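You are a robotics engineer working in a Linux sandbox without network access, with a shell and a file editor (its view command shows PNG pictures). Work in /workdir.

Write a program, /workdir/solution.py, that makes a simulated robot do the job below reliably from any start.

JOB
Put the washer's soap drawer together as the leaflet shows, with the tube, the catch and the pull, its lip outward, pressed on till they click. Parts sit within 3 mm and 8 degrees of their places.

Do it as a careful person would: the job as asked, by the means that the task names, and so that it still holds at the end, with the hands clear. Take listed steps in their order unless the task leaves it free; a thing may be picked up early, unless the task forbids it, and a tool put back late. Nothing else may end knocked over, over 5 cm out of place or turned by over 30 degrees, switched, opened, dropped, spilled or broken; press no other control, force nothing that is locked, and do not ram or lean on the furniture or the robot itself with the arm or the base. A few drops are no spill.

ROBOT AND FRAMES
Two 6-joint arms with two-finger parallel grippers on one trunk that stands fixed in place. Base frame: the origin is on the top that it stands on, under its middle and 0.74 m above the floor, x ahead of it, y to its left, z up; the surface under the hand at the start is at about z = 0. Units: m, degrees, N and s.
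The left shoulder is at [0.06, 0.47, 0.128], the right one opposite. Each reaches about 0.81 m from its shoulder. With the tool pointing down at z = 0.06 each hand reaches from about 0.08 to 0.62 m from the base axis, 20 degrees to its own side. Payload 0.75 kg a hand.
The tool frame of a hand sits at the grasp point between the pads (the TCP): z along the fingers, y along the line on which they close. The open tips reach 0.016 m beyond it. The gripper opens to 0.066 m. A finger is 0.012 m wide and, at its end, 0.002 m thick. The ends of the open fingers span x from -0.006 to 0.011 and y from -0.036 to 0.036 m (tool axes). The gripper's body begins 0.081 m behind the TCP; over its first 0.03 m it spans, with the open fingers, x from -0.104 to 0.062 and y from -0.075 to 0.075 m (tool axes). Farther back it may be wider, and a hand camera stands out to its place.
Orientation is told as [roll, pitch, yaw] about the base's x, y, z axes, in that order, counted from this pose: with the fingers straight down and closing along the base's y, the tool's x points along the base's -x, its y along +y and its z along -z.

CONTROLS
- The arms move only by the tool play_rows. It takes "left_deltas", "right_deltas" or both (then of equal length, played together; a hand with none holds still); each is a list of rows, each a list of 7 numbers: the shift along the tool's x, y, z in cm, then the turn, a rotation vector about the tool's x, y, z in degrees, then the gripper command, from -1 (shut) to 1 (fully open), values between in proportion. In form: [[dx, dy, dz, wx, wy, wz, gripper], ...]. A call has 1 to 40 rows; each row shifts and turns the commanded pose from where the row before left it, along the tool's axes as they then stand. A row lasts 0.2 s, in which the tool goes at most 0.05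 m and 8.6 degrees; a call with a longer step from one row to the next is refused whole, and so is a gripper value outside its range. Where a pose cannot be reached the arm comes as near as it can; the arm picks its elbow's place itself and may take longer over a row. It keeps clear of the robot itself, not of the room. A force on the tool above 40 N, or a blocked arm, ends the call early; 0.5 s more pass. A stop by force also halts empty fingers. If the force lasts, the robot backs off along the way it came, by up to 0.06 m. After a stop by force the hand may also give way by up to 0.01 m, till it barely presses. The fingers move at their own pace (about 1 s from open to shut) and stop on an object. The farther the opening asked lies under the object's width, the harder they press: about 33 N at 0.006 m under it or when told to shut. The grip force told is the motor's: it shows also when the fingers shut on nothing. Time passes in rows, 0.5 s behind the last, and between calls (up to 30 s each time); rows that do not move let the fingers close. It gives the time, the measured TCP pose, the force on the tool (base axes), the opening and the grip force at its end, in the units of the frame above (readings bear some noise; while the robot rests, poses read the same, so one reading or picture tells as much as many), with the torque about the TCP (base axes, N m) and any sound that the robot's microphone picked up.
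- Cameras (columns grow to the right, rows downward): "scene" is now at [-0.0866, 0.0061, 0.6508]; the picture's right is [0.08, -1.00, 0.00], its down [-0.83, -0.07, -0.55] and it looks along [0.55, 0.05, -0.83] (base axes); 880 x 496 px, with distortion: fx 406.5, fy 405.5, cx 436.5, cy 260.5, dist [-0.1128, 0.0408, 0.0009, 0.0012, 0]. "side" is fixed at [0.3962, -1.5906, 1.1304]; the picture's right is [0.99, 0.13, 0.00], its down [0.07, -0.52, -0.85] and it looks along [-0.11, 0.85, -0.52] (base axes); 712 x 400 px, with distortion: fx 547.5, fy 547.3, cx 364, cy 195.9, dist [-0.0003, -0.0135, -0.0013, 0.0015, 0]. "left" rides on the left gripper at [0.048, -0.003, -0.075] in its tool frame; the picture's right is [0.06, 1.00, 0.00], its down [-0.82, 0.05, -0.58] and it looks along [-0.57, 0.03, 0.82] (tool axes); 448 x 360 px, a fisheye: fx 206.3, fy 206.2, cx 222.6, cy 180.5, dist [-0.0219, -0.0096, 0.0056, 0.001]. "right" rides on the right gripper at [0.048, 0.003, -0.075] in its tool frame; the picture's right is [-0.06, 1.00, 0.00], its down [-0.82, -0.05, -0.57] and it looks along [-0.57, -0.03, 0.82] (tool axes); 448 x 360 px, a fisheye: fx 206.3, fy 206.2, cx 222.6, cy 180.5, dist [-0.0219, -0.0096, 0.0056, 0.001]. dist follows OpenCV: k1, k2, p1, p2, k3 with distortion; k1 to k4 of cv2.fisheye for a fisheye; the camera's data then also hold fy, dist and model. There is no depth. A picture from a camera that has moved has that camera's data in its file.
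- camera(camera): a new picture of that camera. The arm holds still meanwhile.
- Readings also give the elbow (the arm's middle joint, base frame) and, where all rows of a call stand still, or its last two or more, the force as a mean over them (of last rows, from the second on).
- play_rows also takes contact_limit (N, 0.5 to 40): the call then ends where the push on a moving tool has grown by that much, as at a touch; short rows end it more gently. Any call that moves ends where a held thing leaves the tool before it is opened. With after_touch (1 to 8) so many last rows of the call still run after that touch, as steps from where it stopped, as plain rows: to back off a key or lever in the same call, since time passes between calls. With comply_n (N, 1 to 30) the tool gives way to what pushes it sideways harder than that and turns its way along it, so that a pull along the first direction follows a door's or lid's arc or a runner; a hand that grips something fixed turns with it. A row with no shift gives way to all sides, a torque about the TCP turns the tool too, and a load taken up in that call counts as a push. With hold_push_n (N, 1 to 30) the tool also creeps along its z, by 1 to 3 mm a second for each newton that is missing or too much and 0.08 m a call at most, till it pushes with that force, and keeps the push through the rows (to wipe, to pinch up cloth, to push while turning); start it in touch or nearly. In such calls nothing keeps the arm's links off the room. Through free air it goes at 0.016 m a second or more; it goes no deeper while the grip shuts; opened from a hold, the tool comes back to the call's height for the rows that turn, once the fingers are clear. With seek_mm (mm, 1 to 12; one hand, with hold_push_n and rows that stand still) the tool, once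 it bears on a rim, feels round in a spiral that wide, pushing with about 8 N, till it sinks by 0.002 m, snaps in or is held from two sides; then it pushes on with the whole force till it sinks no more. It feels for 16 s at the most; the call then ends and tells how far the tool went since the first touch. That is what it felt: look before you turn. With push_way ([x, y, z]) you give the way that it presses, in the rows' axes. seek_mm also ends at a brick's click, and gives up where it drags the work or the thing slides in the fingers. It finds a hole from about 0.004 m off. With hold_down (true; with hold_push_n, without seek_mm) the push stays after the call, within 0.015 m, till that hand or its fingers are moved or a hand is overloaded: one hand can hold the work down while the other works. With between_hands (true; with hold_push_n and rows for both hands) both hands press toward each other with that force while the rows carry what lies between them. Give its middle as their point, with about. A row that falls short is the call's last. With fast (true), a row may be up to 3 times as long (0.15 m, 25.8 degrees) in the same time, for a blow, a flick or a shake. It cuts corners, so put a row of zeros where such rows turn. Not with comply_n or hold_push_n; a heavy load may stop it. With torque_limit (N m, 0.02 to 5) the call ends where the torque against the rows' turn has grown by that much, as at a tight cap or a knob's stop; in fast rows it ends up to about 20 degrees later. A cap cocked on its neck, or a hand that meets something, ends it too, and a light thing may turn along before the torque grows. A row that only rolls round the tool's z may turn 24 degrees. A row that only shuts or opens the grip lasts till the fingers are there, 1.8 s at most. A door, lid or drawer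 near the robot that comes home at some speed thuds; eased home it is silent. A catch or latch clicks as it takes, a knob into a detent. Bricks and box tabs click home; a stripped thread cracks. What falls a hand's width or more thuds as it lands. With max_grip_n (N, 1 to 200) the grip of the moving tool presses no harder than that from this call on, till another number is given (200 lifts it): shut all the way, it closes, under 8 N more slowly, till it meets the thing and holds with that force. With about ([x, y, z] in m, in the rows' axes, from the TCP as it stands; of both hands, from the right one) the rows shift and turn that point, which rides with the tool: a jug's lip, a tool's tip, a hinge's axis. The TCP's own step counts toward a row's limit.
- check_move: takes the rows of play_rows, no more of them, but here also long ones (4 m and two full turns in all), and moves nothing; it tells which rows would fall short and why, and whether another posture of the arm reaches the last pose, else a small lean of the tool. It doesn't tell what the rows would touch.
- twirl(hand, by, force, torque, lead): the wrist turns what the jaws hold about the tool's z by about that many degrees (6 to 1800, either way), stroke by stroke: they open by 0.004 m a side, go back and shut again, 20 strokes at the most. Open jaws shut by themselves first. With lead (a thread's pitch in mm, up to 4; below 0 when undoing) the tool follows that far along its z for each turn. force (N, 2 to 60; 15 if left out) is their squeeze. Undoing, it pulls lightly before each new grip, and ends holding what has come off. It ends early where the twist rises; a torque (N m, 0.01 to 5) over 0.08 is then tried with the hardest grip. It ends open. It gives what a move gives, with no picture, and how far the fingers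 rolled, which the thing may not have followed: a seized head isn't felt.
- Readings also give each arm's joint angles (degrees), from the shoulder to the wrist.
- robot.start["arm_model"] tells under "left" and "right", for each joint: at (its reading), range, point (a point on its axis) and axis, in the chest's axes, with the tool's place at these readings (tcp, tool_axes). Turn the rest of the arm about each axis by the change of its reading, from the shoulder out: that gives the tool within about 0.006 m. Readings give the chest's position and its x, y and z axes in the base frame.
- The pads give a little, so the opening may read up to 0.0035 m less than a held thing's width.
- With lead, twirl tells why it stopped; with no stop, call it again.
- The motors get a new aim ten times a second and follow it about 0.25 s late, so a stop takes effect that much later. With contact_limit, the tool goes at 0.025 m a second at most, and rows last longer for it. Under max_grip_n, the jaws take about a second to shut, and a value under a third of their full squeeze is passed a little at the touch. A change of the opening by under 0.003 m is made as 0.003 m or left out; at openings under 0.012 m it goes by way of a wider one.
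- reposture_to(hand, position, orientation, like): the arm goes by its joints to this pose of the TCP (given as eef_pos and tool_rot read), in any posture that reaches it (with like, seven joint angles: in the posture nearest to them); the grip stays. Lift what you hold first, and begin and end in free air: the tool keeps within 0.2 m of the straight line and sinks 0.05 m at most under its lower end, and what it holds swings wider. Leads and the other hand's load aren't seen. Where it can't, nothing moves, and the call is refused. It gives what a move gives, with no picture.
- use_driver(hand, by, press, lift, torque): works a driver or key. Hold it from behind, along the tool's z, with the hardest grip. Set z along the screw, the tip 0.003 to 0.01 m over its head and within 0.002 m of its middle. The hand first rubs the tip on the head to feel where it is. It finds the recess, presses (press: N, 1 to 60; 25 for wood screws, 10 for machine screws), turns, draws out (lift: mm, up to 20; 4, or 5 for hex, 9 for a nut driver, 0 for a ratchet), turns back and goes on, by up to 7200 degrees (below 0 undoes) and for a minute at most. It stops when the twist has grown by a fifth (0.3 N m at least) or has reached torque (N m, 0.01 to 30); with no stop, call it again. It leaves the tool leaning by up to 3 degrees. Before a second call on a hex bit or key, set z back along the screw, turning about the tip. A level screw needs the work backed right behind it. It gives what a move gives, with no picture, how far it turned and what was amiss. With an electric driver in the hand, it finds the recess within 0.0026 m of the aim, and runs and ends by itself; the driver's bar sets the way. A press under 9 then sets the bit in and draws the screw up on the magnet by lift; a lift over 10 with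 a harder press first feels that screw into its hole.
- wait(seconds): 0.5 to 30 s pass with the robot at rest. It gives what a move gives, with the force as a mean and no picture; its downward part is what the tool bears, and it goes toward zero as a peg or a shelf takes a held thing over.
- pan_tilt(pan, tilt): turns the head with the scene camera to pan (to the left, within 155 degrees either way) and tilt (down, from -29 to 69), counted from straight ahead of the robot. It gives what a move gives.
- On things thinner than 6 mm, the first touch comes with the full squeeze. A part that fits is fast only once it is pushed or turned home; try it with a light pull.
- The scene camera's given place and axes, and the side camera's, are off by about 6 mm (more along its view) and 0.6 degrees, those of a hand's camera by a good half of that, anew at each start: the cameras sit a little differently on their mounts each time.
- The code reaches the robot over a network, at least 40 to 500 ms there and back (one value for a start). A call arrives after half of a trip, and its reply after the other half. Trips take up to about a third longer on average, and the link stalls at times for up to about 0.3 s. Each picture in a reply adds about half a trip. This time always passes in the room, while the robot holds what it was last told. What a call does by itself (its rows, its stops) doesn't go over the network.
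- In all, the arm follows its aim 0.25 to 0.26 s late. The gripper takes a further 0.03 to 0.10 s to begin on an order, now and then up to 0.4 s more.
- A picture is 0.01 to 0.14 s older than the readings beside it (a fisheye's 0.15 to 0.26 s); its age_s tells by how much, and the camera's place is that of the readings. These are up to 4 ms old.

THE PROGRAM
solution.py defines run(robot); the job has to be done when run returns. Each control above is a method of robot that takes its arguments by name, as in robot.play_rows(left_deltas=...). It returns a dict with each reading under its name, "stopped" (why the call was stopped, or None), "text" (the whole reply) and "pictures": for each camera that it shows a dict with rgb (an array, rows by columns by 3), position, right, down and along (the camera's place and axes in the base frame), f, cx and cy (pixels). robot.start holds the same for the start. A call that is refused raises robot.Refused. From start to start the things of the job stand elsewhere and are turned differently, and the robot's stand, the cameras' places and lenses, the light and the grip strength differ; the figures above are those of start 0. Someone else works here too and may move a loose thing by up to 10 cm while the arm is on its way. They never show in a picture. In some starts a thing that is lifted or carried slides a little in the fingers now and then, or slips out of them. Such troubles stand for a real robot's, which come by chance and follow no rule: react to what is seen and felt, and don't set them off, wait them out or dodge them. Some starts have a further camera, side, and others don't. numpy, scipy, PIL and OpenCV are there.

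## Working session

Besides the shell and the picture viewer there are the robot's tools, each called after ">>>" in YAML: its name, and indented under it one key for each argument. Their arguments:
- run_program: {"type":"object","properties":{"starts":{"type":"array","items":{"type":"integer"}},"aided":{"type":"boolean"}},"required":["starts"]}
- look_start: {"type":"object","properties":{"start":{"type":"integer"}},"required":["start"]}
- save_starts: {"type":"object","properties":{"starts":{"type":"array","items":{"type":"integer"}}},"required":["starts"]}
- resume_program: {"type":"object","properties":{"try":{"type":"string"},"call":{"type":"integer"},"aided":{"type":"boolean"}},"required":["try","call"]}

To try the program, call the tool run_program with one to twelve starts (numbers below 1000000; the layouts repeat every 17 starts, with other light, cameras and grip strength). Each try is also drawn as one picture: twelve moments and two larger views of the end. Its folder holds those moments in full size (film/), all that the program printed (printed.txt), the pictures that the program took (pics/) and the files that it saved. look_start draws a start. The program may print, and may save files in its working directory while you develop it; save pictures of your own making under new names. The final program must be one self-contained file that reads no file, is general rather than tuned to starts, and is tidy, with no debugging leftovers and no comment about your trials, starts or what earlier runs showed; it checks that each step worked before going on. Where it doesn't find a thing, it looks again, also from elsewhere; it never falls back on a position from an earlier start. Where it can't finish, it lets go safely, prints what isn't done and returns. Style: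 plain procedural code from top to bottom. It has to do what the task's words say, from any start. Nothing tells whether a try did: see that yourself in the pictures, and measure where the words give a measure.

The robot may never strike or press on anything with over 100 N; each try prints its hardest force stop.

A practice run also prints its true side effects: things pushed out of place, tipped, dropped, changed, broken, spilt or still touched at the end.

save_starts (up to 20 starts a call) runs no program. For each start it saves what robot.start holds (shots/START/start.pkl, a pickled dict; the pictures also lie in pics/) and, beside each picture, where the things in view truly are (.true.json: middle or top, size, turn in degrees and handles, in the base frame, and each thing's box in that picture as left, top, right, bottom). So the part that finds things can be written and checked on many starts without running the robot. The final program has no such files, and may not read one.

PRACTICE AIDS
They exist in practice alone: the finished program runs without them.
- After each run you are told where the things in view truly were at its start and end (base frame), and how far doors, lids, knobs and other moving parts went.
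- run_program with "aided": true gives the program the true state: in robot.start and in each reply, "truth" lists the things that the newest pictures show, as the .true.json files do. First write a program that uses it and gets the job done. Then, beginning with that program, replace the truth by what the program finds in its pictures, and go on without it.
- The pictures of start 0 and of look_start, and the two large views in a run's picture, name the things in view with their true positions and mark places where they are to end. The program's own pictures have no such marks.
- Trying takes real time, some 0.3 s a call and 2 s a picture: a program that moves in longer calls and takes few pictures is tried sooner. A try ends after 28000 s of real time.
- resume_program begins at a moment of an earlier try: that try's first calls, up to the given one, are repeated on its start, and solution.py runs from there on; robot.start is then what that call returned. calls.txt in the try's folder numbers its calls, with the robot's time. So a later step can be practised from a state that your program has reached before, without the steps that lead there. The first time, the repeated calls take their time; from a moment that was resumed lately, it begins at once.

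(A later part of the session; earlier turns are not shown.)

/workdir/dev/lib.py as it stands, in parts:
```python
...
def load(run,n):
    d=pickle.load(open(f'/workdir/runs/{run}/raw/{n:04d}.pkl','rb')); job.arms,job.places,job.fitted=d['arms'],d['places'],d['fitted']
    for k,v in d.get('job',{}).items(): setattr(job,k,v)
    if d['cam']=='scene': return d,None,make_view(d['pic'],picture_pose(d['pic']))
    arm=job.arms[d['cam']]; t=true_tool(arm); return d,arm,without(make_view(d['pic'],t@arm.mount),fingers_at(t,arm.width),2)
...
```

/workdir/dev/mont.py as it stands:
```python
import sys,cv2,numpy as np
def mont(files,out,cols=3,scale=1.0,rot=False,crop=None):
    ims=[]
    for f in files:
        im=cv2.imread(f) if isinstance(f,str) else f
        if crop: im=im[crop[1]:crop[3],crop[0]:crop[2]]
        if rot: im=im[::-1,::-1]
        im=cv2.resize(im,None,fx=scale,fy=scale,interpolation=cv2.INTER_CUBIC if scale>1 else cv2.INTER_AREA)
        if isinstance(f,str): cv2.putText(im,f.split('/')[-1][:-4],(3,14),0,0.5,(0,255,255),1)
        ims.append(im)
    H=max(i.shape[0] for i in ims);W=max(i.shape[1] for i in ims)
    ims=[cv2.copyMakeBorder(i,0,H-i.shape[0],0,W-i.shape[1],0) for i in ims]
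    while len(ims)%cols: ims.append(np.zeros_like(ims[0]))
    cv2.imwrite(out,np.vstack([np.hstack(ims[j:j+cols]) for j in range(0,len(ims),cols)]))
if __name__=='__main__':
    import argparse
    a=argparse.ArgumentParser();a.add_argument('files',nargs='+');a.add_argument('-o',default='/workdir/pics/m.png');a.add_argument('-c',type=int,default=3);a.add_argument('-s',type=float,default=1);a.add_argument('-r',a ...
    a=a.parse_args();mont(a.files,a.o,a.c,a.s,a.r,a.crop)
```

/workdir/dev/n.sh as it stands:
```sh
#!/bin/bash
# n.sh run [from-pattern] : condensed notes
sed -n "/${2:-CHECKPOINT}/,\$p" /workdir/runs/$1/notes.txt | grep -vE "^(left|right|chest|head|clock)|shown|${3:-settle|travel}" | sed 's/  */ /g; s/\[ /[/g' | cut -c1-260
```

>>> run_program:
  starts: [51,53,55,56,57,58,59,60,61,62,63,64]
  aided: true

```text
start 51: the program ran to its end; ended at 683 s after 313 calls; force stops 0; side effects: sd body is still touched; picture: runs/024_start51/film.png
truly, at the start (base frame, m): soap drawer body middle [0.274, 0.077, 0.022], turned 94.0 degrees; siphon cap middle [0.365, -0.229, 0.022], turned 48.0 degrees; softener cover middle [0.112, 0.013, 0.012], turned 8.0 degrees; liquid gate middle [0.349, 0.26, 0.033], turned -122.0 degrees; soak divider middle [0.395, 0.232, 0.033], turned -122.0 degrees; bleach cup middle [0.081, -0.255, 0.027], turned 88.0 degrees; drawer front middle [0.205, 0.278, 0.032], turned -76.0 degrees; siphon tube middle [0.426, -0.037, 0.008], turned 58.0 degrees; release catch middle [0.292, -0.064, 0.008], turned -63.0 degrees; drawer pull middle [0.378, 0.441, 0.007], turned -127.0 degrees; divider holder middle [0.372, 0.246, 0.011], turned -122.0 degrees
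truly, at the end (base frame, m): soap drawer body middle [0.206, -0.454, 0.213], turned 60.0 degrees; siphon cap middle [0.365, -0.229, 0.022], turned 48.0 degrees; softener cover middle [0.112, 0.013, 0.012], turned 8.0 degrees; liquid gate middle [0.349, 0.26, 0.033], turned -122.0 degrees; soak divider middle [0.395, 0.232, 0.033], turned -122.0 degrees; bleach cup middle [0.081, -0.255, 0.027], turned 88.0 degrees; drawer front middle [0.205, 0.278, 0.032], turned -76.0 degrees; siphon tube middle [0.178, -0.438, 0.222], turned 92.0 degrees; release catch middle [0.292, -0.064, 0.008], turned -63.0 degrees; drawer pull middle [0.378, 0.441, 0.007], turned -127.0 degrees; divider holder middle [0.372, 0.246, 0.011], turned -122.0 degrees
Setback with the cap: the cap is not where it was
Setback with the cap: the cap is not where it was
Setback with the cap: the cap is not where it was
Setback with the cap: the cap is not where it was
Setback with the cap: the cap is not where it was
Setback with the cap: the cap is not where it was
Not in place: cap, cover, gate, divider, cup, catch, front, pull.
real 1211 cpu 146 calls 313

start 53: the program ran to its end; ended at 1241 s after 570 calls; force stops 0; side effects: none; picture: runs/024_start53/film.png
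truly, at the start (base frame, m): soap drawer body middle [0.341, 0.064, 0.022], turned -68.0 degrees; siphon cap middle [0.325, -0.342, 0.022], turned 159.0 degrees; softener cover middle [0.128, -0.019, 0.012], turned -40.0 degrees; liquid gate middle [0.292, 0.238, 0.033], turned -85.0 degrees; soak divider middle [0.345, 0.243, 0.033], turned -85.0 degrees; bleach cup middle [0.296, -0.09, 0.027], turned 24.0 degrees; drawer front middle [0.107, 0.201, 0.032], turned -83.0 degrees; siphon tube middle [0.215, -0.105, 0.008], turned -130.0 degrees; release catch middle [0.047, -0.193, 0.008], turned 79.0 degrees; drawer pull middle [0.441, 0.239, 0.007], turned 114.0 degrees; divider holder middle [0.319, 0.241, 0.011], turned -85.0 degrees; soap drawer leaflet middle [0.614, 0.034, 0.133], turned -84.0 degrees
truly, at the end (base frame, m): soap drawer body middle [0.227, -0.022, 0.022], turned -79.0 degrees; siphon cap middle [0.26, -0.016, 0.034], turned -161.0 degrees; softener cover middle [0.178, -0.031, 0.047], turned -79.0 degrees; liquid gate middle [0.247, 0.033, 0.032], turned -79.0 degrees; soak divider middle [0.212, -0.075, 0.032], turned -79.0 degrees; bleach cup middle [0.283, -0.062, 0.031], turned 11.0 degrees; drawer front middle [0.137, -0.038, 0.032], turned -79.0 degrees; release catch middle [0.309, -0.007, 0.044], turned 101.0 degrees; drawer pull middle [0.134, -0.039, 0.063], turned -79.0 degrees; divider holder middle [0.318, 0.241, 0.011], turned -84.0 degrees
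The drawer is together.
real 1577 cpu 83 calls 570

start 55: the program ran to its end; ended at 1196 s after 668 calls; force stops 1, the hardest at 42 N; side effects: none; picture: runs/024_start55/film.png
truly, at the start (base frame, m): soap drawer body middle [0.188, -0.068, 0.022], turned -61.0 degrees; siphon cap middle [0.342, 0.0, 0.022], turned -118.0 degrees; softener cover middle [0.121, -0.274, 0.012], turned 82.0 degrees; liquid gate middle [0.251, 0.137, 0.033], turned -85.0 degrees; soak divider middle [0.304, 0.142, 0.033], turned -85.0 degrees; bleach cup middle [0.417, -0.073, 0.027], turned -37.0 degrees; drawer front middle [0.183, 0.251, 0.032], turned -85.0 degrees; siphon tube middle [0.251, -0.223, 0.008], turned 40.0 degrees; release catch middle [0.375, -0.225, 0.008], turned 25.0 degrees; drawer pull middle [-0.021, 0.167, 0.007], turned 62.0 degrees; divider holder middle [0.278, 0.14, 0.011], turned -85.0 degrees; soap drawer leaflet middle [0.578, -0.053, 0.133], turned -91.0 degrees
truly, at the end (base frame, m): soap drawer body middle [0.202, 0.004, 0.022], turned -106.0 degrees; siphon cap middle [0.234, -0.005, 0.034], turned 104.0 degrees; softener cover middle [0.155, 0.017, 0.047], turned 74.0 degrees; liquid gate middle [0.245, 0.044, 0.032], turned -106.0 degrees; soak divider middle [0.164, -0.037, 0.032], turned -106.0 degrees; bleach cup middle [0.234, -0.057, 0.031], turned -107.0 degrees; drawer front middle [0.113, 0.029, 0.032], turned -106.0 degrees; release catch middle [0.282, -0.019, 0.044], turned 74.0 degrees; drawer pull middle [0.11, 0.03, 0.063], turned -106.0 degrees; divider holder middle [0.276, 0.14, 0.011], turned -85.0 degrees
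Setback with the tube: the sightings of the body disagree
Setback with the tube: stopped in row 2 (right hand): the force on the tool passed its limit at 42 N (the readings are from after the stop); the commanded pose is now the measured one
Setback with the tube: the tube is not where it was
Setback with the front: stopped in row 6 (left hand): the held thing left the tool; the commanded pose is now the measured one
The drawer is together.
real 1539 cpu 84 calls 668

start 56: the program ran to its end; ended at 1229 s after 601 calls; force stops 0; side effects: none; picture: runs/024_start56/film.png
truly, at the start (base frame, m): soap drawer body middle [0.154, -0.039, 0.022], turned 93.0 degrees; siphon cap middle [0.053, -0.205, 0.022], turned 111.0 degrees; softener cover middle [0.271, -0.247, 0.012], turned -110.0 degrees; liquid gate middle [0.283, 0.039, 0.033], turned -90.0 degrees; soak divider middle [0.336, 0.039, 0.033], turned -90.0 degrees; bleach cup middle [0.392, -0.321, 0.027], turned -67.0 degrees; drawer front middle [0.059, 0.146, 0.032], turned -85.0 degrees; siphon tube middle [0.182, -0.226, 0.008], turned 109.0 degrees; release catch middle [0.04, -0.289, 0.008], turned -68.0 degrees; drawer pull middle [0.241, 0.275, 0.007], turned -117.0 degrees; divider holder middle [0.31, 0.039, 0.011], turned -90.0 degrees; soap drawer leaflet middle [0.5, 0.067, 0.133], turned -91.0 degrees
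truly, at the end (base frame, m): soap drawer body middle [0.154, -0.038, 0.022], turned 92.0 degrees; siphon cap middle [0.122, -0.04, 0.034], turned 119.0 degrees; softener cover middle [0.203, -0.037, 0.047], turned -88.0 degrees; liquid gate middle [0.126, -0.089, 0.032], turned -88.0 degrees; soak divider middle [0.178, 0.012, 0.032], turned -88.0 degrees; bleach cup middle [0.106, 0.01, 0.031], turned 3.0 degrees; drawer front middle [0.059, 0.146, 0.032], turned -85.0 degrees; siphon tube middle [0.121, -0.039, 0.024], turned 9.0 degrees; release catch middle [0.04, -0.289, 0.008], turned -68.0 degrees; drawer pull middle [0.241, 0.275, 0.007], turned -117.0 degrees
Setback with the catch: the fingers missed the catch
Setback with the catch: the catch is not where it was
Setback with the catch: the catch is not where it was
Setback with the catch: the catch is not where it was
Setback with the catch: the catch is not where it was
Setback with the catch: the catch is not where it was
Not in place: catch, front, pull.
real 1721 cpu 331 calls 601

start 57: the program ran to its end; ended at 1394 s after 782 calls; force stops 0; side effects: none; picture: runs/024_start57/film.png
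truly, at the start (base frame, m): soap drawer body middle [0.28, 0.027, 0.022], turned -8.0 degrees; siphon cap middle [0.379, -0.219, 0.022], turned -172.0 degrees; softener cover middle [0.163, -0.236, 0.012], turned 179.0 degrees; liquid gate middle [0.341, 0.239, 0.033], turned -96.0 degrees; soak divider middle [0.394, 0.233, 0.033], turned -96.0 degrees; bleach cup middle [0.413, -0.305, 0.027], turned 14.0 degrees; drawer front middle [0.115, 0.171, 0.032], turned -115.0 degrees; siphon tube middle [0.278, -0.104, 0.008], turned 165.0 degrees; release catch middle [0.433, -0.122, 0.008], turned -89.0 degrees; drawer pull middle [0.236, 0.369, 0.007], turned 141.0 degrees; divider holder middle [0.367, 0.236, 0.011], turned -96.0 degrees; soap drawer leaflet middle [0.571, 0.154, 0.133], turned -102.0 degrees
truly, at the end (base frame, m): soap drawer body middle [0.247, 0.073, 0.022], turned 38.0 degrees; siphon cap middle [0.227, 0.099, 0.034], turned -145.0 degrees; softener cover middle [0.278, 0.035, 0.047], turned -142.0 degrees; liquid gate middle [0.189, 0.067, 0.032], turned -142.0 degrees; soak divider middle [0.302, 0.085, 0.032], turned -143.0 degrees; bleach cup middle [0.257, 0.142, 0.031], turned 38.0 degrees; drawer front middle [0.304, 0.001, 0.032], turned 38.0 degrees; siphon tube middle [0.227, 0.099, 0.024], turned -46.0 degrees; release catch middle [0.196, 0.139, 0.044], turned -141.0 degrees; drawer pull middle [0.306, -0.002, 0.063], turned 38.0 degrees; divider holder middle [0.368, 0.236, 0.011], turned -96.0 degrees
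Setback with the gate: the gate is not where it was
Setback with the gate: the gate is not where it was
Setback with the gate: the gate is not where it was
The drawer is together.
real 1788 cpu 137 calls 782

start 58: the program ran to its end; ended at 1427 s after 747 calls; force stops 0; side effects: none; picture: runs/024_start58/film.png
truly, at the start (base frame, m): soap drawer body middle [0.3, 0.062, 0.022], turned 63.0 degrees; siphon cap middle [0.156, -0.104, 0.022], turned -48.0 degrees; softener cover middle [0.406, -0.13, 0.012], turned -82.0 degrees; liquid gate middle [0.352, 0.271, 0.033], turned -88.0 degrees; soak divider middle [0.406, 0.273, 0.033], turned -88.0 degrees; bleach cup middle [0.239, -0.205, 0.027], turned -87.0 degrees; drawer front middle [0.248, 0.291, 0.032], turned -107.0 degrees; siphon tube middle [0.336, -0.143, 0.008], turned 136.0 degrees; release catch middle [0.401, -0.33, 0.008], turned 112.0 degrees; drawer pull middle [0.228, 0.406, 0.007], turned -178.0 degrees; divider holder middle [0.379, 0.272, 0.011], turned -88.0 degrees; soap drawer leaflet middle [0.6, -0.069, 0.133], turned -96.0 degrees
truly, at the end (base frame, m): soap drawer body middle [0.215, -0.007, 0.022], turned 96.0 degrees; siphon cap middle [0.182, -0.011, 0.034], turned 7.0 degrees; softener cover middle [0.263, -0.002, 0.047], turned -84.0 degrees; liquid gate middle [0.19, -0.06, 0.032], turned -84.0 degrees; soak divider middle [0.234, 0.045, 0.032], turned -84.0 degrees; bleach cup middle [0.162, 0.038, 0.031], turned -83.0 degrees; drawer front middle [0.307, 0.002, 0.032], turned 96.0 degrees; siphon tube middle [0.182, -0.011, 0.024], turned 9.0 degrees; release catch middle [0.132, -0.017, 0.044], turned -83.0 degrees; drawer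 pull middle [0.31, 0.003, 0.063], turned 97.0 degrees; divider holder middle [0.377, 0.273, 0.011], turned -88.0 degrees
Setback with the cap: the cap is not where it was
Setback with the catch: stopped in row 6 (right hand): the held thing left the tool; the commanded pose is now the measured one
The drawer is together.
real 1821 cpu 129 calls 747

start 59: the program ran to its end; ended at 1174 s after 697 calls; force stops 1, the hardest at 45 N; side effects: none; picture: runs/024_start59/film.png
truly, at the start (base frame, m): soap drawer body middle [0.259, -0.006, 0.022], turned 67.0 degrees; siphon cap middle [0.139, -0.176, 0.022], turned 83.0 degrees; softener cover middle [0.176, -0.283, 0.012], turned -160.0 degrees; liquid gate middle [0.25, 0.177, 0.033], turned -70.0 degrees; soak divider middle [0.301, 0.196, 0.033], turned -70.0 degrees; bleach cup middle [0.074, -0.143, 0.027], turned -37.0 degrees; drawer front middle [0.175, 0.257, 0.032], turned -100.0 degrees; siphon tube middle [0.255, -0.222, 0.008], turned 140.0 degrees; release catch middle [0.373, -0.168, 0.008], turned 72.0 degrees; drawer pull middle [0.033, 0.128, 0.007], turned 41.0 degrees; divider holder middle [0.275, 0.186, 0.011], turned -70.0 degrees; soap drawer leaflet middle [0.531, 0.087, 0.133], turned -98.0 degrees
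truly, at the end (base frame, m): soap drawer body middle [0.234, 0.01, 0.022], turned 100.0 degrees; siphon cap middle [0.201, 0.004, 0.034], turned 115.0 degrees; softener cover middle [0.282, 0.019, 0.047], turned -80.0 degrees; liquid gate middle [0.213, -0.045, 0.032], turned -79.0 degrees; soak divider middle [0.249, 0.064, 0.032], turned -80.0 degrees; bleach cup middle [0.178, 0.05, 0.031], turned 10.0 degrees; drawer front middle [0.325, 0.026, 0.032], turned 100.0 degrees; siphon tube middle [0.201, 0.004, 0.024], turned 64.0 degrees; release catch middle [0.152, -0.005, 0.044], turned -79.0 degrees; drawer pull middle [0.328, 0.026, 0.063], turned 100.0 degrees; divider holder middle [0.275, 0.187, 0.011], turned -70.0 degrees
Setback with the tube: stopped in row 2 (right hand): the force on the tool passed its limit at 45 N (the readings are from after the stop); the commanded pose is now the measured one
The drawer is together.
real 1542 cpu 70 calls 697

start 60: the program ran to its end; ended at 1154 s after 642 calls; force stops 0; side effects: none; picture: runs/024_start60/film.png
truly, at the start (base frame, m): soap drawer body middle [0.367, -0.059, 0.022], turned 101.0 degrees; siphon cap middle [0.177, -0.043, 0.022], turned 67.0 degrees; softener cover middle [0.04, -0.274, 0.012], turned 35.0 degrees; liquid gate middle [0.354, 0.131, 0.033], turned -93.0 degrees; soak divider middle [0.408, 0.128, 0.033], turned -93.0 degrees; bleach cup middle [0.371, -0.233, 0.027], turned -46.0 degrees; drawer front middle [0.14, 0.097, 0.032], turned -53.0 degrees; siphon tube middle [0.258, -0.282, 0.008], turned -97.0 degrees; release catch middle [0.152, -0.257, 0.008], turned -139.0 degrees; drawer pull middle [0.358, 0.361, 0.007], turned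 42.0 degrees; divider holder middle [0.381, 0.129, 0.011], turned -93.0 degrees; soap drawer leaflet middle [0.625, -0.052, 0.133], turned -94.0 degrees
truly, at the end (base frame, m): soap drawer body middle [0.267, -0.066, 0.022], turned 143.0 degrees; siphon cap middle [0.248, -0.093, 0.034], turned 89.0 degrees; softener cover middle [0.297, -0.027, 0.047], turned 144.0 degrees; liquid gate middle [0.289, -0.121, 0.032], turned -37.0 degrees; soak divider middle [0.242, -0.016, 0.032], turned -37.0 degrees; bleach cup middle [0.199, -0.075, 0.031], turned 53.0 degrees; drawer front middle [0.322, 0.008, 0.032], turned 143.0 degrees; release catch middle [0.218, -0.133, 0.044], turned -36.0 degrees; drawer pull middle [0.324, 0.01, 0.063], turned 143.0 degrees; divider holder middle [0.378, 0.13, 0.011], turned -93.0 degrees
The drawer is together.
real 1558 cpu 80 calls 642

start 61: the program ran to its end; ended at 1333 s after 650 calls; force stops 0; side effects: none; picture: runs/024_start61/film.png
truly, at the start (base frame, m): soap drawer body middle [0.287, -0.032, 0.022], turned -16.0 degrees; siphon cap middle [0.36, -0.191, 0.022], turned -42.0 degrees; softener cover middle [0.23, -0.31, 0.012], turned -69.0 degrees; liquid gate middle [0.3, 0.234, 0.033], turned -103.0 degrees; soak divider middle [0.352, 0.221, 0.033], turned -103.0 degrees; bleach cup middle [0.12, -0.104, 0.027], turned 1.0 degrees; drawer front middle [0.093, 0.222, 0.032], turned -78.0 degrees; siphon tube middle [0.114, 0.004, 0.008], turned -137.0 degrees; release catch middle [0.122, -0.206, 0.008], turned -20.0 degrees; drawer pull middle [0.244, 0.395, 0.007], turned 172.0 degrees; divider holder middle [0.326, 0.227, 0.011], turned -103.0 degrees; soap drawer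 leaflet middle [0.552, -0.026, 0.133], turned -78.0 degrees
truly, at the end (base frame, m): soap drawer body middle [0.234, -0.031, 0.022], turned -89.0 degrees; siphon cap middle [0.266, -0.031, 0.034], turned -95.0 degrees; softener cover middle [0.185, -0.031, 0.047], turned -89.0 degrees; liquid gate middle [0.264, 0.019, 0.032], turned 91.0 degrees; soak divider middle [0.209, -0.081, 0.032], turned 91.0 degrees; bleach cup middle [0.281, -0.081, 0.031], turned -89.0 degrees; drawer front middle [0.142, -0.032, 0.032], turned -89.0 degrees; siphon tube middle [0.267, -0.03, 0.024], turned -58.0 degrees; release catch middle [0.317, -0.03, 0.044], turned -89.0 degrees; drawer pull middle [0.139, -0.032, 0.063], turned -90.0 degrees; divider holder middle [0.32, 0.228, 0.011], turned -101.0 degrees
The drawer is together.
real 1670 cpu 69 calls 650

start 62: the program ran to its end; ended at 1195 s after 632 calls; force stops 0; side effects: none; picture: runs/024_start62/film.png
truly, at the start (base frame, m): soap drawer body middle [0.228, 0.014, 0.022], turned -40.0 degrees; siphon cap middle [0.379, -0.172, 0.022], turned 14.0 degrees; softener cover middle [0.253, -0.248, 0.012], turned 99.0 degrees; liquid gate middle [0.271, 0.226, 0.033], turned -89.0 degrees; soak divider middle [0.324, 0.228, 0.033], turned -89.0 degrees; bleach cup middle [0.42, -0.026, 0.027], turned -51.0 degrees; drawer front middle [0.167, 0.234, 0.032], turned -110.0 degrees; siphon tube middle [0.164, -0.161, 0.008], turned -83.0 degrees; release catch middle [0.448, -0.097, 0.008], turned -52.0 degrees; drawer pull middle [0.265, 0.364, 0.007], turned -150.0 degrees; divider holder middle [0.297, 0.227, 0.011], turned -89.0 degrees; soap drawer leaflet middle [0.608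, -0.103, 0.133], turned -84.0 degrees
truly, at the end (base frame, m): soap drawer body middle [0.234, -0.034, 0.022], turned -85.0 degrees; siphon cap middle [0.267, -0.031, 0.034], turned 0.0 degrees; softener cover middle [0.185, -0.038, 0.047], turned 95.0 degrees; liquid gate middle [0.26, 0.02, 0.032], turned -85.0 degrees; soak divider middle [0.214, -0.086, 0.032], turned -85.0 degrees; bleach cup middle [0.286, -0.079, 0.031], turned -85.0 degrees; drawer front middle [0.143, -0.042, 0.032], turned -85.0 degrees; siphon tube middle [0.268, -0.03, 0.024], turned 124.0 degrees; release catch middle [0.317, -0.026, 0.044], turned -84.0 degrees; drawer pull middle [0.14, -0.042, 0.063], turned -85.0 degrees; divider holder middle [0.296, 0.227, 0.011], turned -88.0 degrees
The drawer is together.
real 1576 cpu 75 calls 632

start 63: the program ran to its end; ended at 1031 s after 471 calls; force stops 0; side effects: none; picture: runs/024_start63/film.png
truly, at the start (base frame, m): soap drawer body middle [0.3, 0.067, 0.022], turned -95.0 degrees; siphon cap middle [0.178, -0.264, 0.022], turned 57.0 degrees; softener cover middle [0.401, -0.129, 0.012], turned 26.0 degrees; liquid gate middle [0.355, 0.265, 0.033], turned -126.0 degrees; soak divider middle [0.399, 0.234, 0.033], turned -126.0 degrees; bleach cup middle [0.12, -0.006, 0.027], turned 47.0 degrees; drawer front middle [0.131, 0.203, 0.032], turned -89.0 degrees; siphon tube middle [0.271, -0.099, 0.008], turned 56.0 degrees; release catch middle [0.257, -0.207, 0.008], turned 89.0 degrees; drawer pull middle [0.391, 0.409, 0.007], turned 137.0 degrees; divider holder middle [0.377, 0.249, 0.011], turned -126.0 degrees; soap drawer leaflet middle [0.6, 0.002, 0.133], turned -86.0 degrees
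truly, at the end (base frame, m): soap drawer body middle [0.282, 0.035, 0.022], turned 175.0 degrees; siphon cap middle [0.28, 0.002, 0.034], turned 16.0 degrees; softener cover middle [0.286, 0.084, 0.047], turned -5.0 degrees; liquid gate middle [0.355, 0.265, 0.033], turned -126.0 degrees; soak divider middle [0.399, 0.234, 0.033], turned -126.0 degrees; bleach cup middle [0.12, -0.006, 0.027], turned 47.0 degrees; drawer front middle [0.131, 0.203, 0.032], turned -89.0 degrees; siphon tube middle [0.28, 0.001, 0.024], turned 103.0 degrees; release catch middle [0.257, -0.207, 0.008], turned 89.0 degrees; drawer pull middle [0.391, 0.409, 0.007], turned 137.0 degrees; divider holder middle [0.377, 0.249, 0.011], turned -126.0 degrees
Setback with the tube: there is no way to get at the tube
Setback with the tube: the tube is not where it was
Setback with the gate: the gate is not where it was
Setback with the gate: the gate is not where it was
Setback with the gate: the gate is not where it was
Setback with the gate: the gate is not where it was
Setback with the gate: the gate is not where it was
Setback with the gate: the gate is not where it was
Not in place: gate, divider, cup, catch, front, pull.
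real 1369 cpu 127 calls 471

start 64: the program ran to its end; ended at 1283 s after 642 calls; force stops 0; side effects: none; picture: runs/024_start64/film.png
truly, at the start (base frame, m): soap drawer body middle [0.261, 0.001, 0.022], turned -91.0 degrees; siphon cap middle [0.277, -0.122, 0.022], turned 90.0 degrees; softener cover middle [0.266, -0.348, 0.012], turned 153.0 degrees; liquid gate middle [0.325, 0.177, 0.033], turned -71.0 degrees; soak divider middle [0.376, 0.195, 0.033], turned -71.0 degrees; bleach cup middle [0.354, -0.291, 0.027], turned 147.0 degrees; drawer front middle [0.19, 0.247, 0.032], turned -61.0 degrees; siphon tube middle [0.106, -0.149, 0.008], turned 24.0 degrees; release catch middle [0.091, -0.056, 0.008], turned -89.0 degrees; drawer pull middle [0.329, 0.393, 0.007], turned 37.0 degrees; divider holder middle [0.351, 0.186, 0.011], turned -71.0 degrees; soap drawer leaflet middle [0.579, -0.012, 0.133], turned -78.0 degrees
truly, at the end (base frame, m): soap drawer body middle [0.262, 0.004, 0.022], turned -90.0 degrees; siphon cap middle [0.296, 0.004, 0.034], turned 83.0 degrees; softener cover middle [0.213, 0.005, 0.047], turned -90.0 degrees; liquid gate middle [0.293, 0.054, 0.032], turned -90.0 degrees; soak divider middle [0.238, -0.046, 0.032], turned -90.0 degrees; bleach cup middle [0.31, -0.046, 0.031], turned 180.0 degrees; drawer front middle [0.171, 0.004, 0.032], turned -90.0 degrees; siphon tube middle [0.296, 0.004, 0.024], turned 167.0 degrees; release catch middle [0.346, 0.004, 0.044], turned -90.0 degrees; drawer pull middle [0.168, 0.004, 0.063], turned -90.0 degrees; divider holder middle [0.351, 0.186, 0.011], turned -70.0 degrees
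The drawer is together.
real 1601 cpu 76 calls 642
```

```bash
cd /workdir && dev/n.sh 024_start51 "PLAN tube" "settle|locate|scan|body fits|run up|CHECK" | sed -n '8,40p' | cut -c1-170; python - <<'EOF'
import sys; sys.path.insert(0,'/workdir/dev')
from mont import mont
import glob,re
t=open('/workdir/runs/024_start51/notes.txt').read()
print(re.findall(r'\[(\d+) \d+s\] shown (\d+) (.*)',t)[36:50])
EOF
```

```text
[171 364s] hold tube [-0.2 0.14 0.23 0.83 -0.25 -0.07] 14.80 0.96 0.69
[171 364s] body far [0.03 -1.37 0.23 -0.01 -0.17 1.66] 0.88
[175 370s] hold tube [-0.06 -0.29 -0.02 -0.49 -0.05 0.11] 14.80 0.80 0.56
[175 370s] body near [0.25 0. 0.36 -0.02 -0.1 0.05] 0.69
[185 383s] hover [0.1 0.1 14.07 -0.17 -0. -0.14]
[186 384s] lower [0.87 0.86 -7.07] 0.00 [0.2 -0.7 0.4]
[187 385s] lower [1.11 1.17 -5.16] 0.59 [0.1 -1.7 0.1]
[188 386s] lower [1.03 1.17 -1.76] 0.00 [-0.1 -2.5 -0.1]
[189 387s] lower [0.74 -0.09 -0.77] 1.01 [0.5 0. 1.1]
[190 388s] lower [0.61 -0.45 -0.38] 2.62 [-1.1 -1.7 4.8]
[190 388s] peck 0.38 [0.72 0.23 3.38 0.2 0.15 -0.09] [-1.1 -1.7 4.8] TRUE [-0.08 37.67] z[0.005, 0.045] tilt 0 yaw 39.0 body [0.245, 0.049] 125.0
[191 389s] lower [0.23 -1.41 -4.19] 3.82 [-0.2 -1.3 10.3]
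[192 390s] lower [-0.11 -2.71 -4.13] 7.75 [-0.7 0. 13. ]
[192 390s] down 4.13 [2.13 -1.68 3.13 -0.24 -0.26 -0.13] [-0.7 0. 13. ] TRUE [1.32 37.91] z[0.005, 0.045] tilt 1 yaw 38.0 body [0.246, 0.05] 125.0
[193 391s] press 2.50 [0.12 0.02 0.02] 0.40 [-0.6 -0.7 14.6]
[194 392s] press 5.00 [0.1 0.1 -0.06] 0.51 [-0.6 -1.8 15.5]
[195 393s] press 7.50 [0.1 0.1 -0.06] 0.51 [0.5 -1.9 16.3]
[196 394s] press 10.00 [0.07 0.41 -1.29] 0.66 [-0.1 -2.3 18.1]
[197 395s] REPLY play_rows ['heard: snap']
[197 395s] press 12.50 [-0.2 -0.29 -2.66] 0.72 [0. -1.6 18.9]
[198 397s] eased [-0.95 -0.96 -2.89] 0.74 [0.2 -1.9 -3.1]
[200 400s] PLAN cap right 0.03 0.00 270 [72.84 51.92 51.34 -3.6 78.92 3.03]
[200 400s] travel right [369.89 -220.77 104.87] room 17.24 13.71 0 18
[202 406s] SETBACK the cap is not where it was
[202 406s] travel right [200. -440. 240.] room 30.00 20.00 0 22
[209 425s] travel left [314.73 329.24 177.07] room 30.00 20.00 0 8
[211 429s] travel left [329.68 124.55 177.07] room 30.00 20.00 0 9
[213 433s] travel left [129.58 212.88 177.07] room 30.00 20.00 0 9
[215 436s] travel left [200. 440. 240.] room 30.00 20.00 0 14
[216 440s] travel right [314.58 -325.22 181.72] room 30.00 20.00 0 8
[218 443s] travel right [327.97 -120.9 181.72] room 30.00 20.00 0 9
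[220 447s] AFTER TRUE [-104.63 33.98] z[0.0, 0.044] tilt 0 yaw -64.0 body [0.353, -0.121] 112.0
[220 447s] PLAN cap right 0.81 0.73 240 [39.62 39.95 73.54 -0.03 80.22 12.35]
[('160', '37', 'sight tube 0.62'), ('169', '38', 'hold tube 1.00'), ('171', '39', 'hold tube 0.96'), ('171', '40', 'body 0.88'), ('175', '41', 'hold tube 0.80'), ('175', '42', 'body 0.69'), ('202', '43', 'sight cap 0.12'), ('205', '44', 'survey'), ('207', '45', 'survey'), ('209', '46', 'survey'), ('211', '47', 'survey'), ('213', '48', 'survey'), ('215', '49', 'survey'), ('218', '50', 'survey')]
```

```bash
cd /workdir && grep -E "^(19[6-9]|20[0-2])\b" runs/024_start51/calls.txt | cut -c1-260; python dev/mont.py runs/024_start51/shown/042.jpg runs/024_start51/shown/043.jpg -c 2 -s 0.6; python - <<'EOF'
import pickle
for n in (175,202):
    d=pickle.load(open(f'/workdir/runs/024_start51/raw/{n:04d}.pkl','rb')); a=d['arms']['right']; print(n,a.width,a.grip,d['truth']['soap drawer body']['centre'],d['truth']['soap drawer body']['tilt'])
EOF
```

```text
196 394.1 s play_rows
197 395.1 s play_rows
198 396.7 s play_rows
199 397.8 s play_rows
200 399.7 s play_rows
201 405.8 s play_rows
202 405.9 s camera
175 0.0148 -1.0 [0.245, 0.048, 0.022] 0
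202 0.0176 1.0 [0.358, -0.195, 0.09] 8
```

View /workdir/pics/m.png

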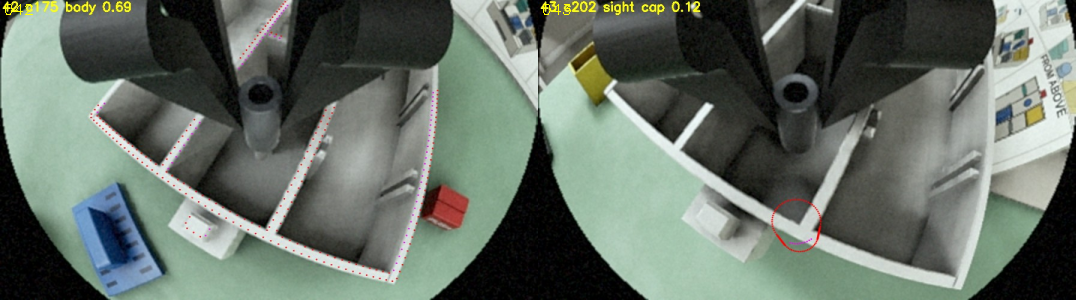

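```bash
cd /workdir; ls; wc -l src/*; cat build.sh; cat src/a_geometry.py src/b_shapes.py
```

```text
build.sh
dev
pics
runs
shots
solution.py
src
start0
   92 src/a_geometry.py
  111 src/b_shapes.py
  237 src/c_vision.py
  301 src/d_motion.py
  179 src/e_finding.py
  122 src/f_calibration.py
  237 src/g_planning.py
  271 src/h_handling.py
  149 src/i_fitting.py
   88 src/y_task.py
   71 src/z_debug.py
 1858 total
#!/bin/bash
# build.sh [final]
cd /workdir
if [ "$1" = final ]; then cat src/[a-y]_*.py | grep -v '#DBG' | sed 's/#FINAL //' | python -c "import sys;print(sys.stdin.read().rstrip())" > solution.py; else cat src/[a-z]_*.py > solution.py; fi
python -c "import ast;ast.parse(open('solution.py').read())" && wc -l solution.py
"""Assembles the washer's soap drawer in the order of its leaflet.

The head camera finds the parts, the hand cameras measure them by fitting their shapes to the
pictures, and every part is looked at again once it is in its place.
Lengths are in metres, except in the shape tables (millimetres). Poses are 4 x 4 matrices.
"""
from types import SimpleNamespace

import cv2
import numpy as np
from scipy.optimize import least_squares
from scipy.spatial import ConvexHull
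from scipy.spatial.transform import Rotation

MM = 0.001
DEG = np.pi / 180
HANDS = ('left', 'right')
UP = np.array([0.0, 0.0, 1.0])


# ---------------------------------------------------------------- poses

def shift(x=0.0, y=0.0, z=0.0):
    pose = np.eye(4)
    pose[:3, 3] = x, y, z
    return pose


def twist(change):
    """The pose with this shift (first three numbers) and rotation vector (last three)."""
    pose = shift(*change[:3])
    pose[:3, :3] = cv2.Rodrigues(np.array(change[3:], float))[0]
    return pose


def untwist(pose):
    return np.r_[pose[:3, 3], Rotation.from_matrix(pose[:3, :3]).as_rotvec()]


def turn(axis, degrees):
    change = np.zeros(6)
    change[3 + 'xyz'.index(axis)] = degrees * DEG
    return twist(change)


def inv(pose):
    back = np.eye(4)
    back[:3, :3] = pose[:3, :3].T
    back[:3, 3] = -pose[:3, :3].T @ pose[:3, 3]
    return back


def apply(pose, points):
    return np.asarray(points) @ pose[:3, :3].T + pose[:3, 3]


def place_of(pose):
    return shift(*pose[:3, 3])


def rotation_of(pose):
    return inv(place_of(pose)) @ pose


def spun(pose, degrees):
    """The pose turned about the vertical through its own origin."""
    return place_of(pose) @ turn('z', degrees) @ rotation_of(pose)


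def bearing(vector):
    return np.arctan2(vector[1], vector[0]) / DEG


def heading(pose):
    return bearing(pose[:, 0])


def between(start, end, share):
    spin = untwist(inv(start) @ end)[3:] * share
    return shift(*((end - start)[:3, 3] * share)) @ start @ twist([0, 0, 0, *spin])


def gap(a, b):
    """Distance and angle (degrees) between two poses."""
    change = untwist(inv(a) @ b)
    return np.linalg.norm(change[:3]), np.linalg.norm(change[3:]) / DEG


def unit(vectors):
    return vectors / (np.linalg.norm(vectors, axis=-1, keepdims=True) + 1e-12)


# ---------------------------------------------------------------- shapes

def box(x0, x1, y0, y1, z0, z1):
    return np.array([[x, y, z] for x in (x0, x1) for y in (y0, y1) for z in (z0, z1)]) * MM


def slab(half_x, half_y, z0, z1):
    return box(-half_x, half_x, -half_y, half_y, z0, z1)


def post(x, y, radius, z0, z1, sides=24):
    angles = np.arange(sides) * 2 * np.pi / sides
    return np.array([[x + radius * np.cos(a), y + radius * np.sin(a), z] for z in (z0, z1) for a in angles]) * MM


def walls(half_x, half_y, height):
    x, y = half_x - 3, half_y - 3
    return [box(-half_x, -x, -half_y, half_y, 0, height), box(x, half_x, -half_y, half_y, 0, height),
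            box(-x, x, -half_y, -y, 0, height), box(-x, x, y, half_y, 0, height), slab(x, y, 0, 3)]


def mirrored(solids, axis):
    flip = np.where(np.arange(3) == 'xyz'.index(axis), -1, 1)
    return solids + [solid * flip for solid in solids]


def distance_to(shape, points):
    """How far each point is outside the shape; a lower bound near corners, negative inside."""
    return np.min([(points @ faces[:, :3].T + faces[:, 3]).max(1) for faces in shape.faces], 0)


def make_shape(solids, step=1.5):
    """A union of convex solids, with points along its edges and the two faces that meet at each."""
    shape = SimpleNamespace(solids=solids, faces=[], wires=[], step=step * MM)
    rows = []
    for corners in solids:
        hull = ConvexHull(corners)
        faces = hull.equations
        shape.faces.append(faces[np.unique(faces.round(5) + 0.0, axis=0, return_index=True)[1]])
        wire = [corners]
        for i, neighbours in enumerate(hull.neighbors):
            for k, j in enumerate(neighbours):
                if j > i and faces[i, :3] @ faces[j, :3] < 0.9995:
                    a, b = corners[np.delete(hull.simplices[i], k)]
                    count = max(1, round(np.linalg.norm(b - a) / shape.step))
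                    points = a + np.outer((np.arange(count) + 0.5) / count, b - a)
                    wire.append(points)
                    rows += [[p, (b - a) / count, faces[i, :3], faces[j, :3]] for p in points]
        shape.wires.append(np.vstack(wire))
    point, along, one, other = np.array(rows).transpose(1, 0, 2)
    cosine = (one * other).sum(1, keepdims=True)
    off_one, off_other = unit(other - cosine * one), unit(one - cosine * other)
    probes = (one - off_one, other - off_other, one + other, 2 * off_one - one / 5, 2 * off_other - other / 5)
    real = np.all([distance_to(shape, point + 0.2 * MM * probe) > 0 for probe in probes], 0)
    shape.point, shape.along = point[real], along[real]
    shape.normal = np.stack([one, other], 1)[real]
    shape.inward = -np.stack([off_one, off_other], 1)[real]
    shape.corners = np.vstack(solids)
    shape.middle = (shape.corners.min(0) + shape.corners.max(0)) / 2
    return shape


def blocks_sight(shape, eye, points, depth=1.0):
    """Whether the shape cuts the rays from the eye through the points, up to depth times their length."""
    blocked = np.zeros(len(points), bool)
    for faces in shape.faces:
        slope = (points - eye) @ faces[:, :3].T
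        share = -(faces[:, :3] @ eye + faces[:, 3]) / np.where(np.abs(slope) < 1e-12, 1e-12, slope)
        enter = np.where(slope < 0, share, 0).max(1).clip(0)
        blocked |= enter < np.where(slope >= 0, share, depth).min(1).clip(None, depth)
    return blocked


# The body's y points to its rear; the front's and the pull's y point away from their show side.
BODY = (walls(78.1, 80, 44)
        + mirrored([box(22.7, 25.7, -77, 77, 0, 44), box(48.3, 52.1, -84.5, -80, 0, 40),
                    box(42.2, 58.2, -87, -84.5, 0, 40)], 'x')
        + [box(-22.7, 22.7, -13.6, -11.6, 0, 42), box(25.7, 75.1, 25.6, 27.6, 0, 27),
           box(-13, 13, 80, 96.3, 0, 34), box(-4.4, 4.4, 85.5, 91.5, 34, 44)])
DIVIDER = [slab(23.5, 1.7, 0, 42), slab(14.9, 5.7, 42, 55.5)]
SHAPES = dict(
    body=make_shape(BODY, 3),
    tube=make_shape([post(0, 0, 7.5, 0, 39.7)]),
    cap=make_shape([post(0, 0, 12.4, 0, 43.6, 32)]),
    cover=make_shape([slab(21.5, 30.5, 0, 4.2), slab(5.7, 16.7, 4.2, 23)]),
    gate=make_shape(DIVIDER),
    divider=make_shape(DIVIDER),
    cup=make_shape(walls(23.5, 23.5, 53.7), 2),
    catch=make_shape([slab(12.9, 7.3, 0, 19.7)]),
    front=make_shape([slab(84.4, 6.9, 0, 56)] + mirrored([post(24.2, 0, 2.5, 56, 63, 12)], 'x'), 3),
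    pull=make_shape([box(-42, 42, -6.7, 6.7, 0, 8), box(-42, 42, -12.6, 6.7, 8, 13.5)], 2),
    holder=make_shape([slab(32, 45, 0, 5)] + mirrored([box(-32, 32, 19, 24.5, 5, 22),
                                                       box(-32, 32, 29.5, 35, 5, 22)], 'y'), 3),
    leaflet=make_shape([np.vstack([box(-210, 210, 0, 6, 0, 1), box(-210, 210, 134, 190, 264, 265),
                                   box(-210, 210, 189, 190, 0, 1)])], 10),
)
COLOURS = dict(body='plain', tube='plain', cap='blue', cover='blue', gate='teal', divider='plain', cup='yellow',
               catch='red', front='plain', pull='black', holder='wood', leaflet='any')

# One finger in the tool's frame, shut; its tip is at z = 16 and its middle at x = FINGER_X.
FINGER_X = 3.0
FINGER = [np.array([[FINGER_X + side * x, y, z] for side in (-1, 1) for x, y, z in
                    ((4.83, 0.18, 16), (4.83, 2.0, 16), (28.8, 6.76, -53), (19.2, 31.1, -53))]) * MM,
          box(14, 31, 7, 33, -62, -46), box(-30, 22, 3, 45, -85, -53)]
FINGERS = {side: make_shape([solid * [1, side, 1] for solid in FINGER], 3) for side in (-1, 1)}
PALM = make_shape([box(-30, 30, -75, 75, -112, -81), box(-104, -30, -25, 25, -140, -81),
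                   box(30, 64, -16, 16, -112, -66), box(-45, 45, -35, 35, -230, -112)], 10)
STAND = make_shape([post(0, 0, 50, 0, 110, 12), np.vstack([post(0, 0, 30, 110, 111, 12), post(-90, 0, 30, 449, 450, 12)])]
                   + mirrored([post(60, 470, 105, 0, 25, 12), post(60, 470, 65, 25, 170, 12), box(-95, 60, 420, 520, 0, 70)], 'y'), 15)
```

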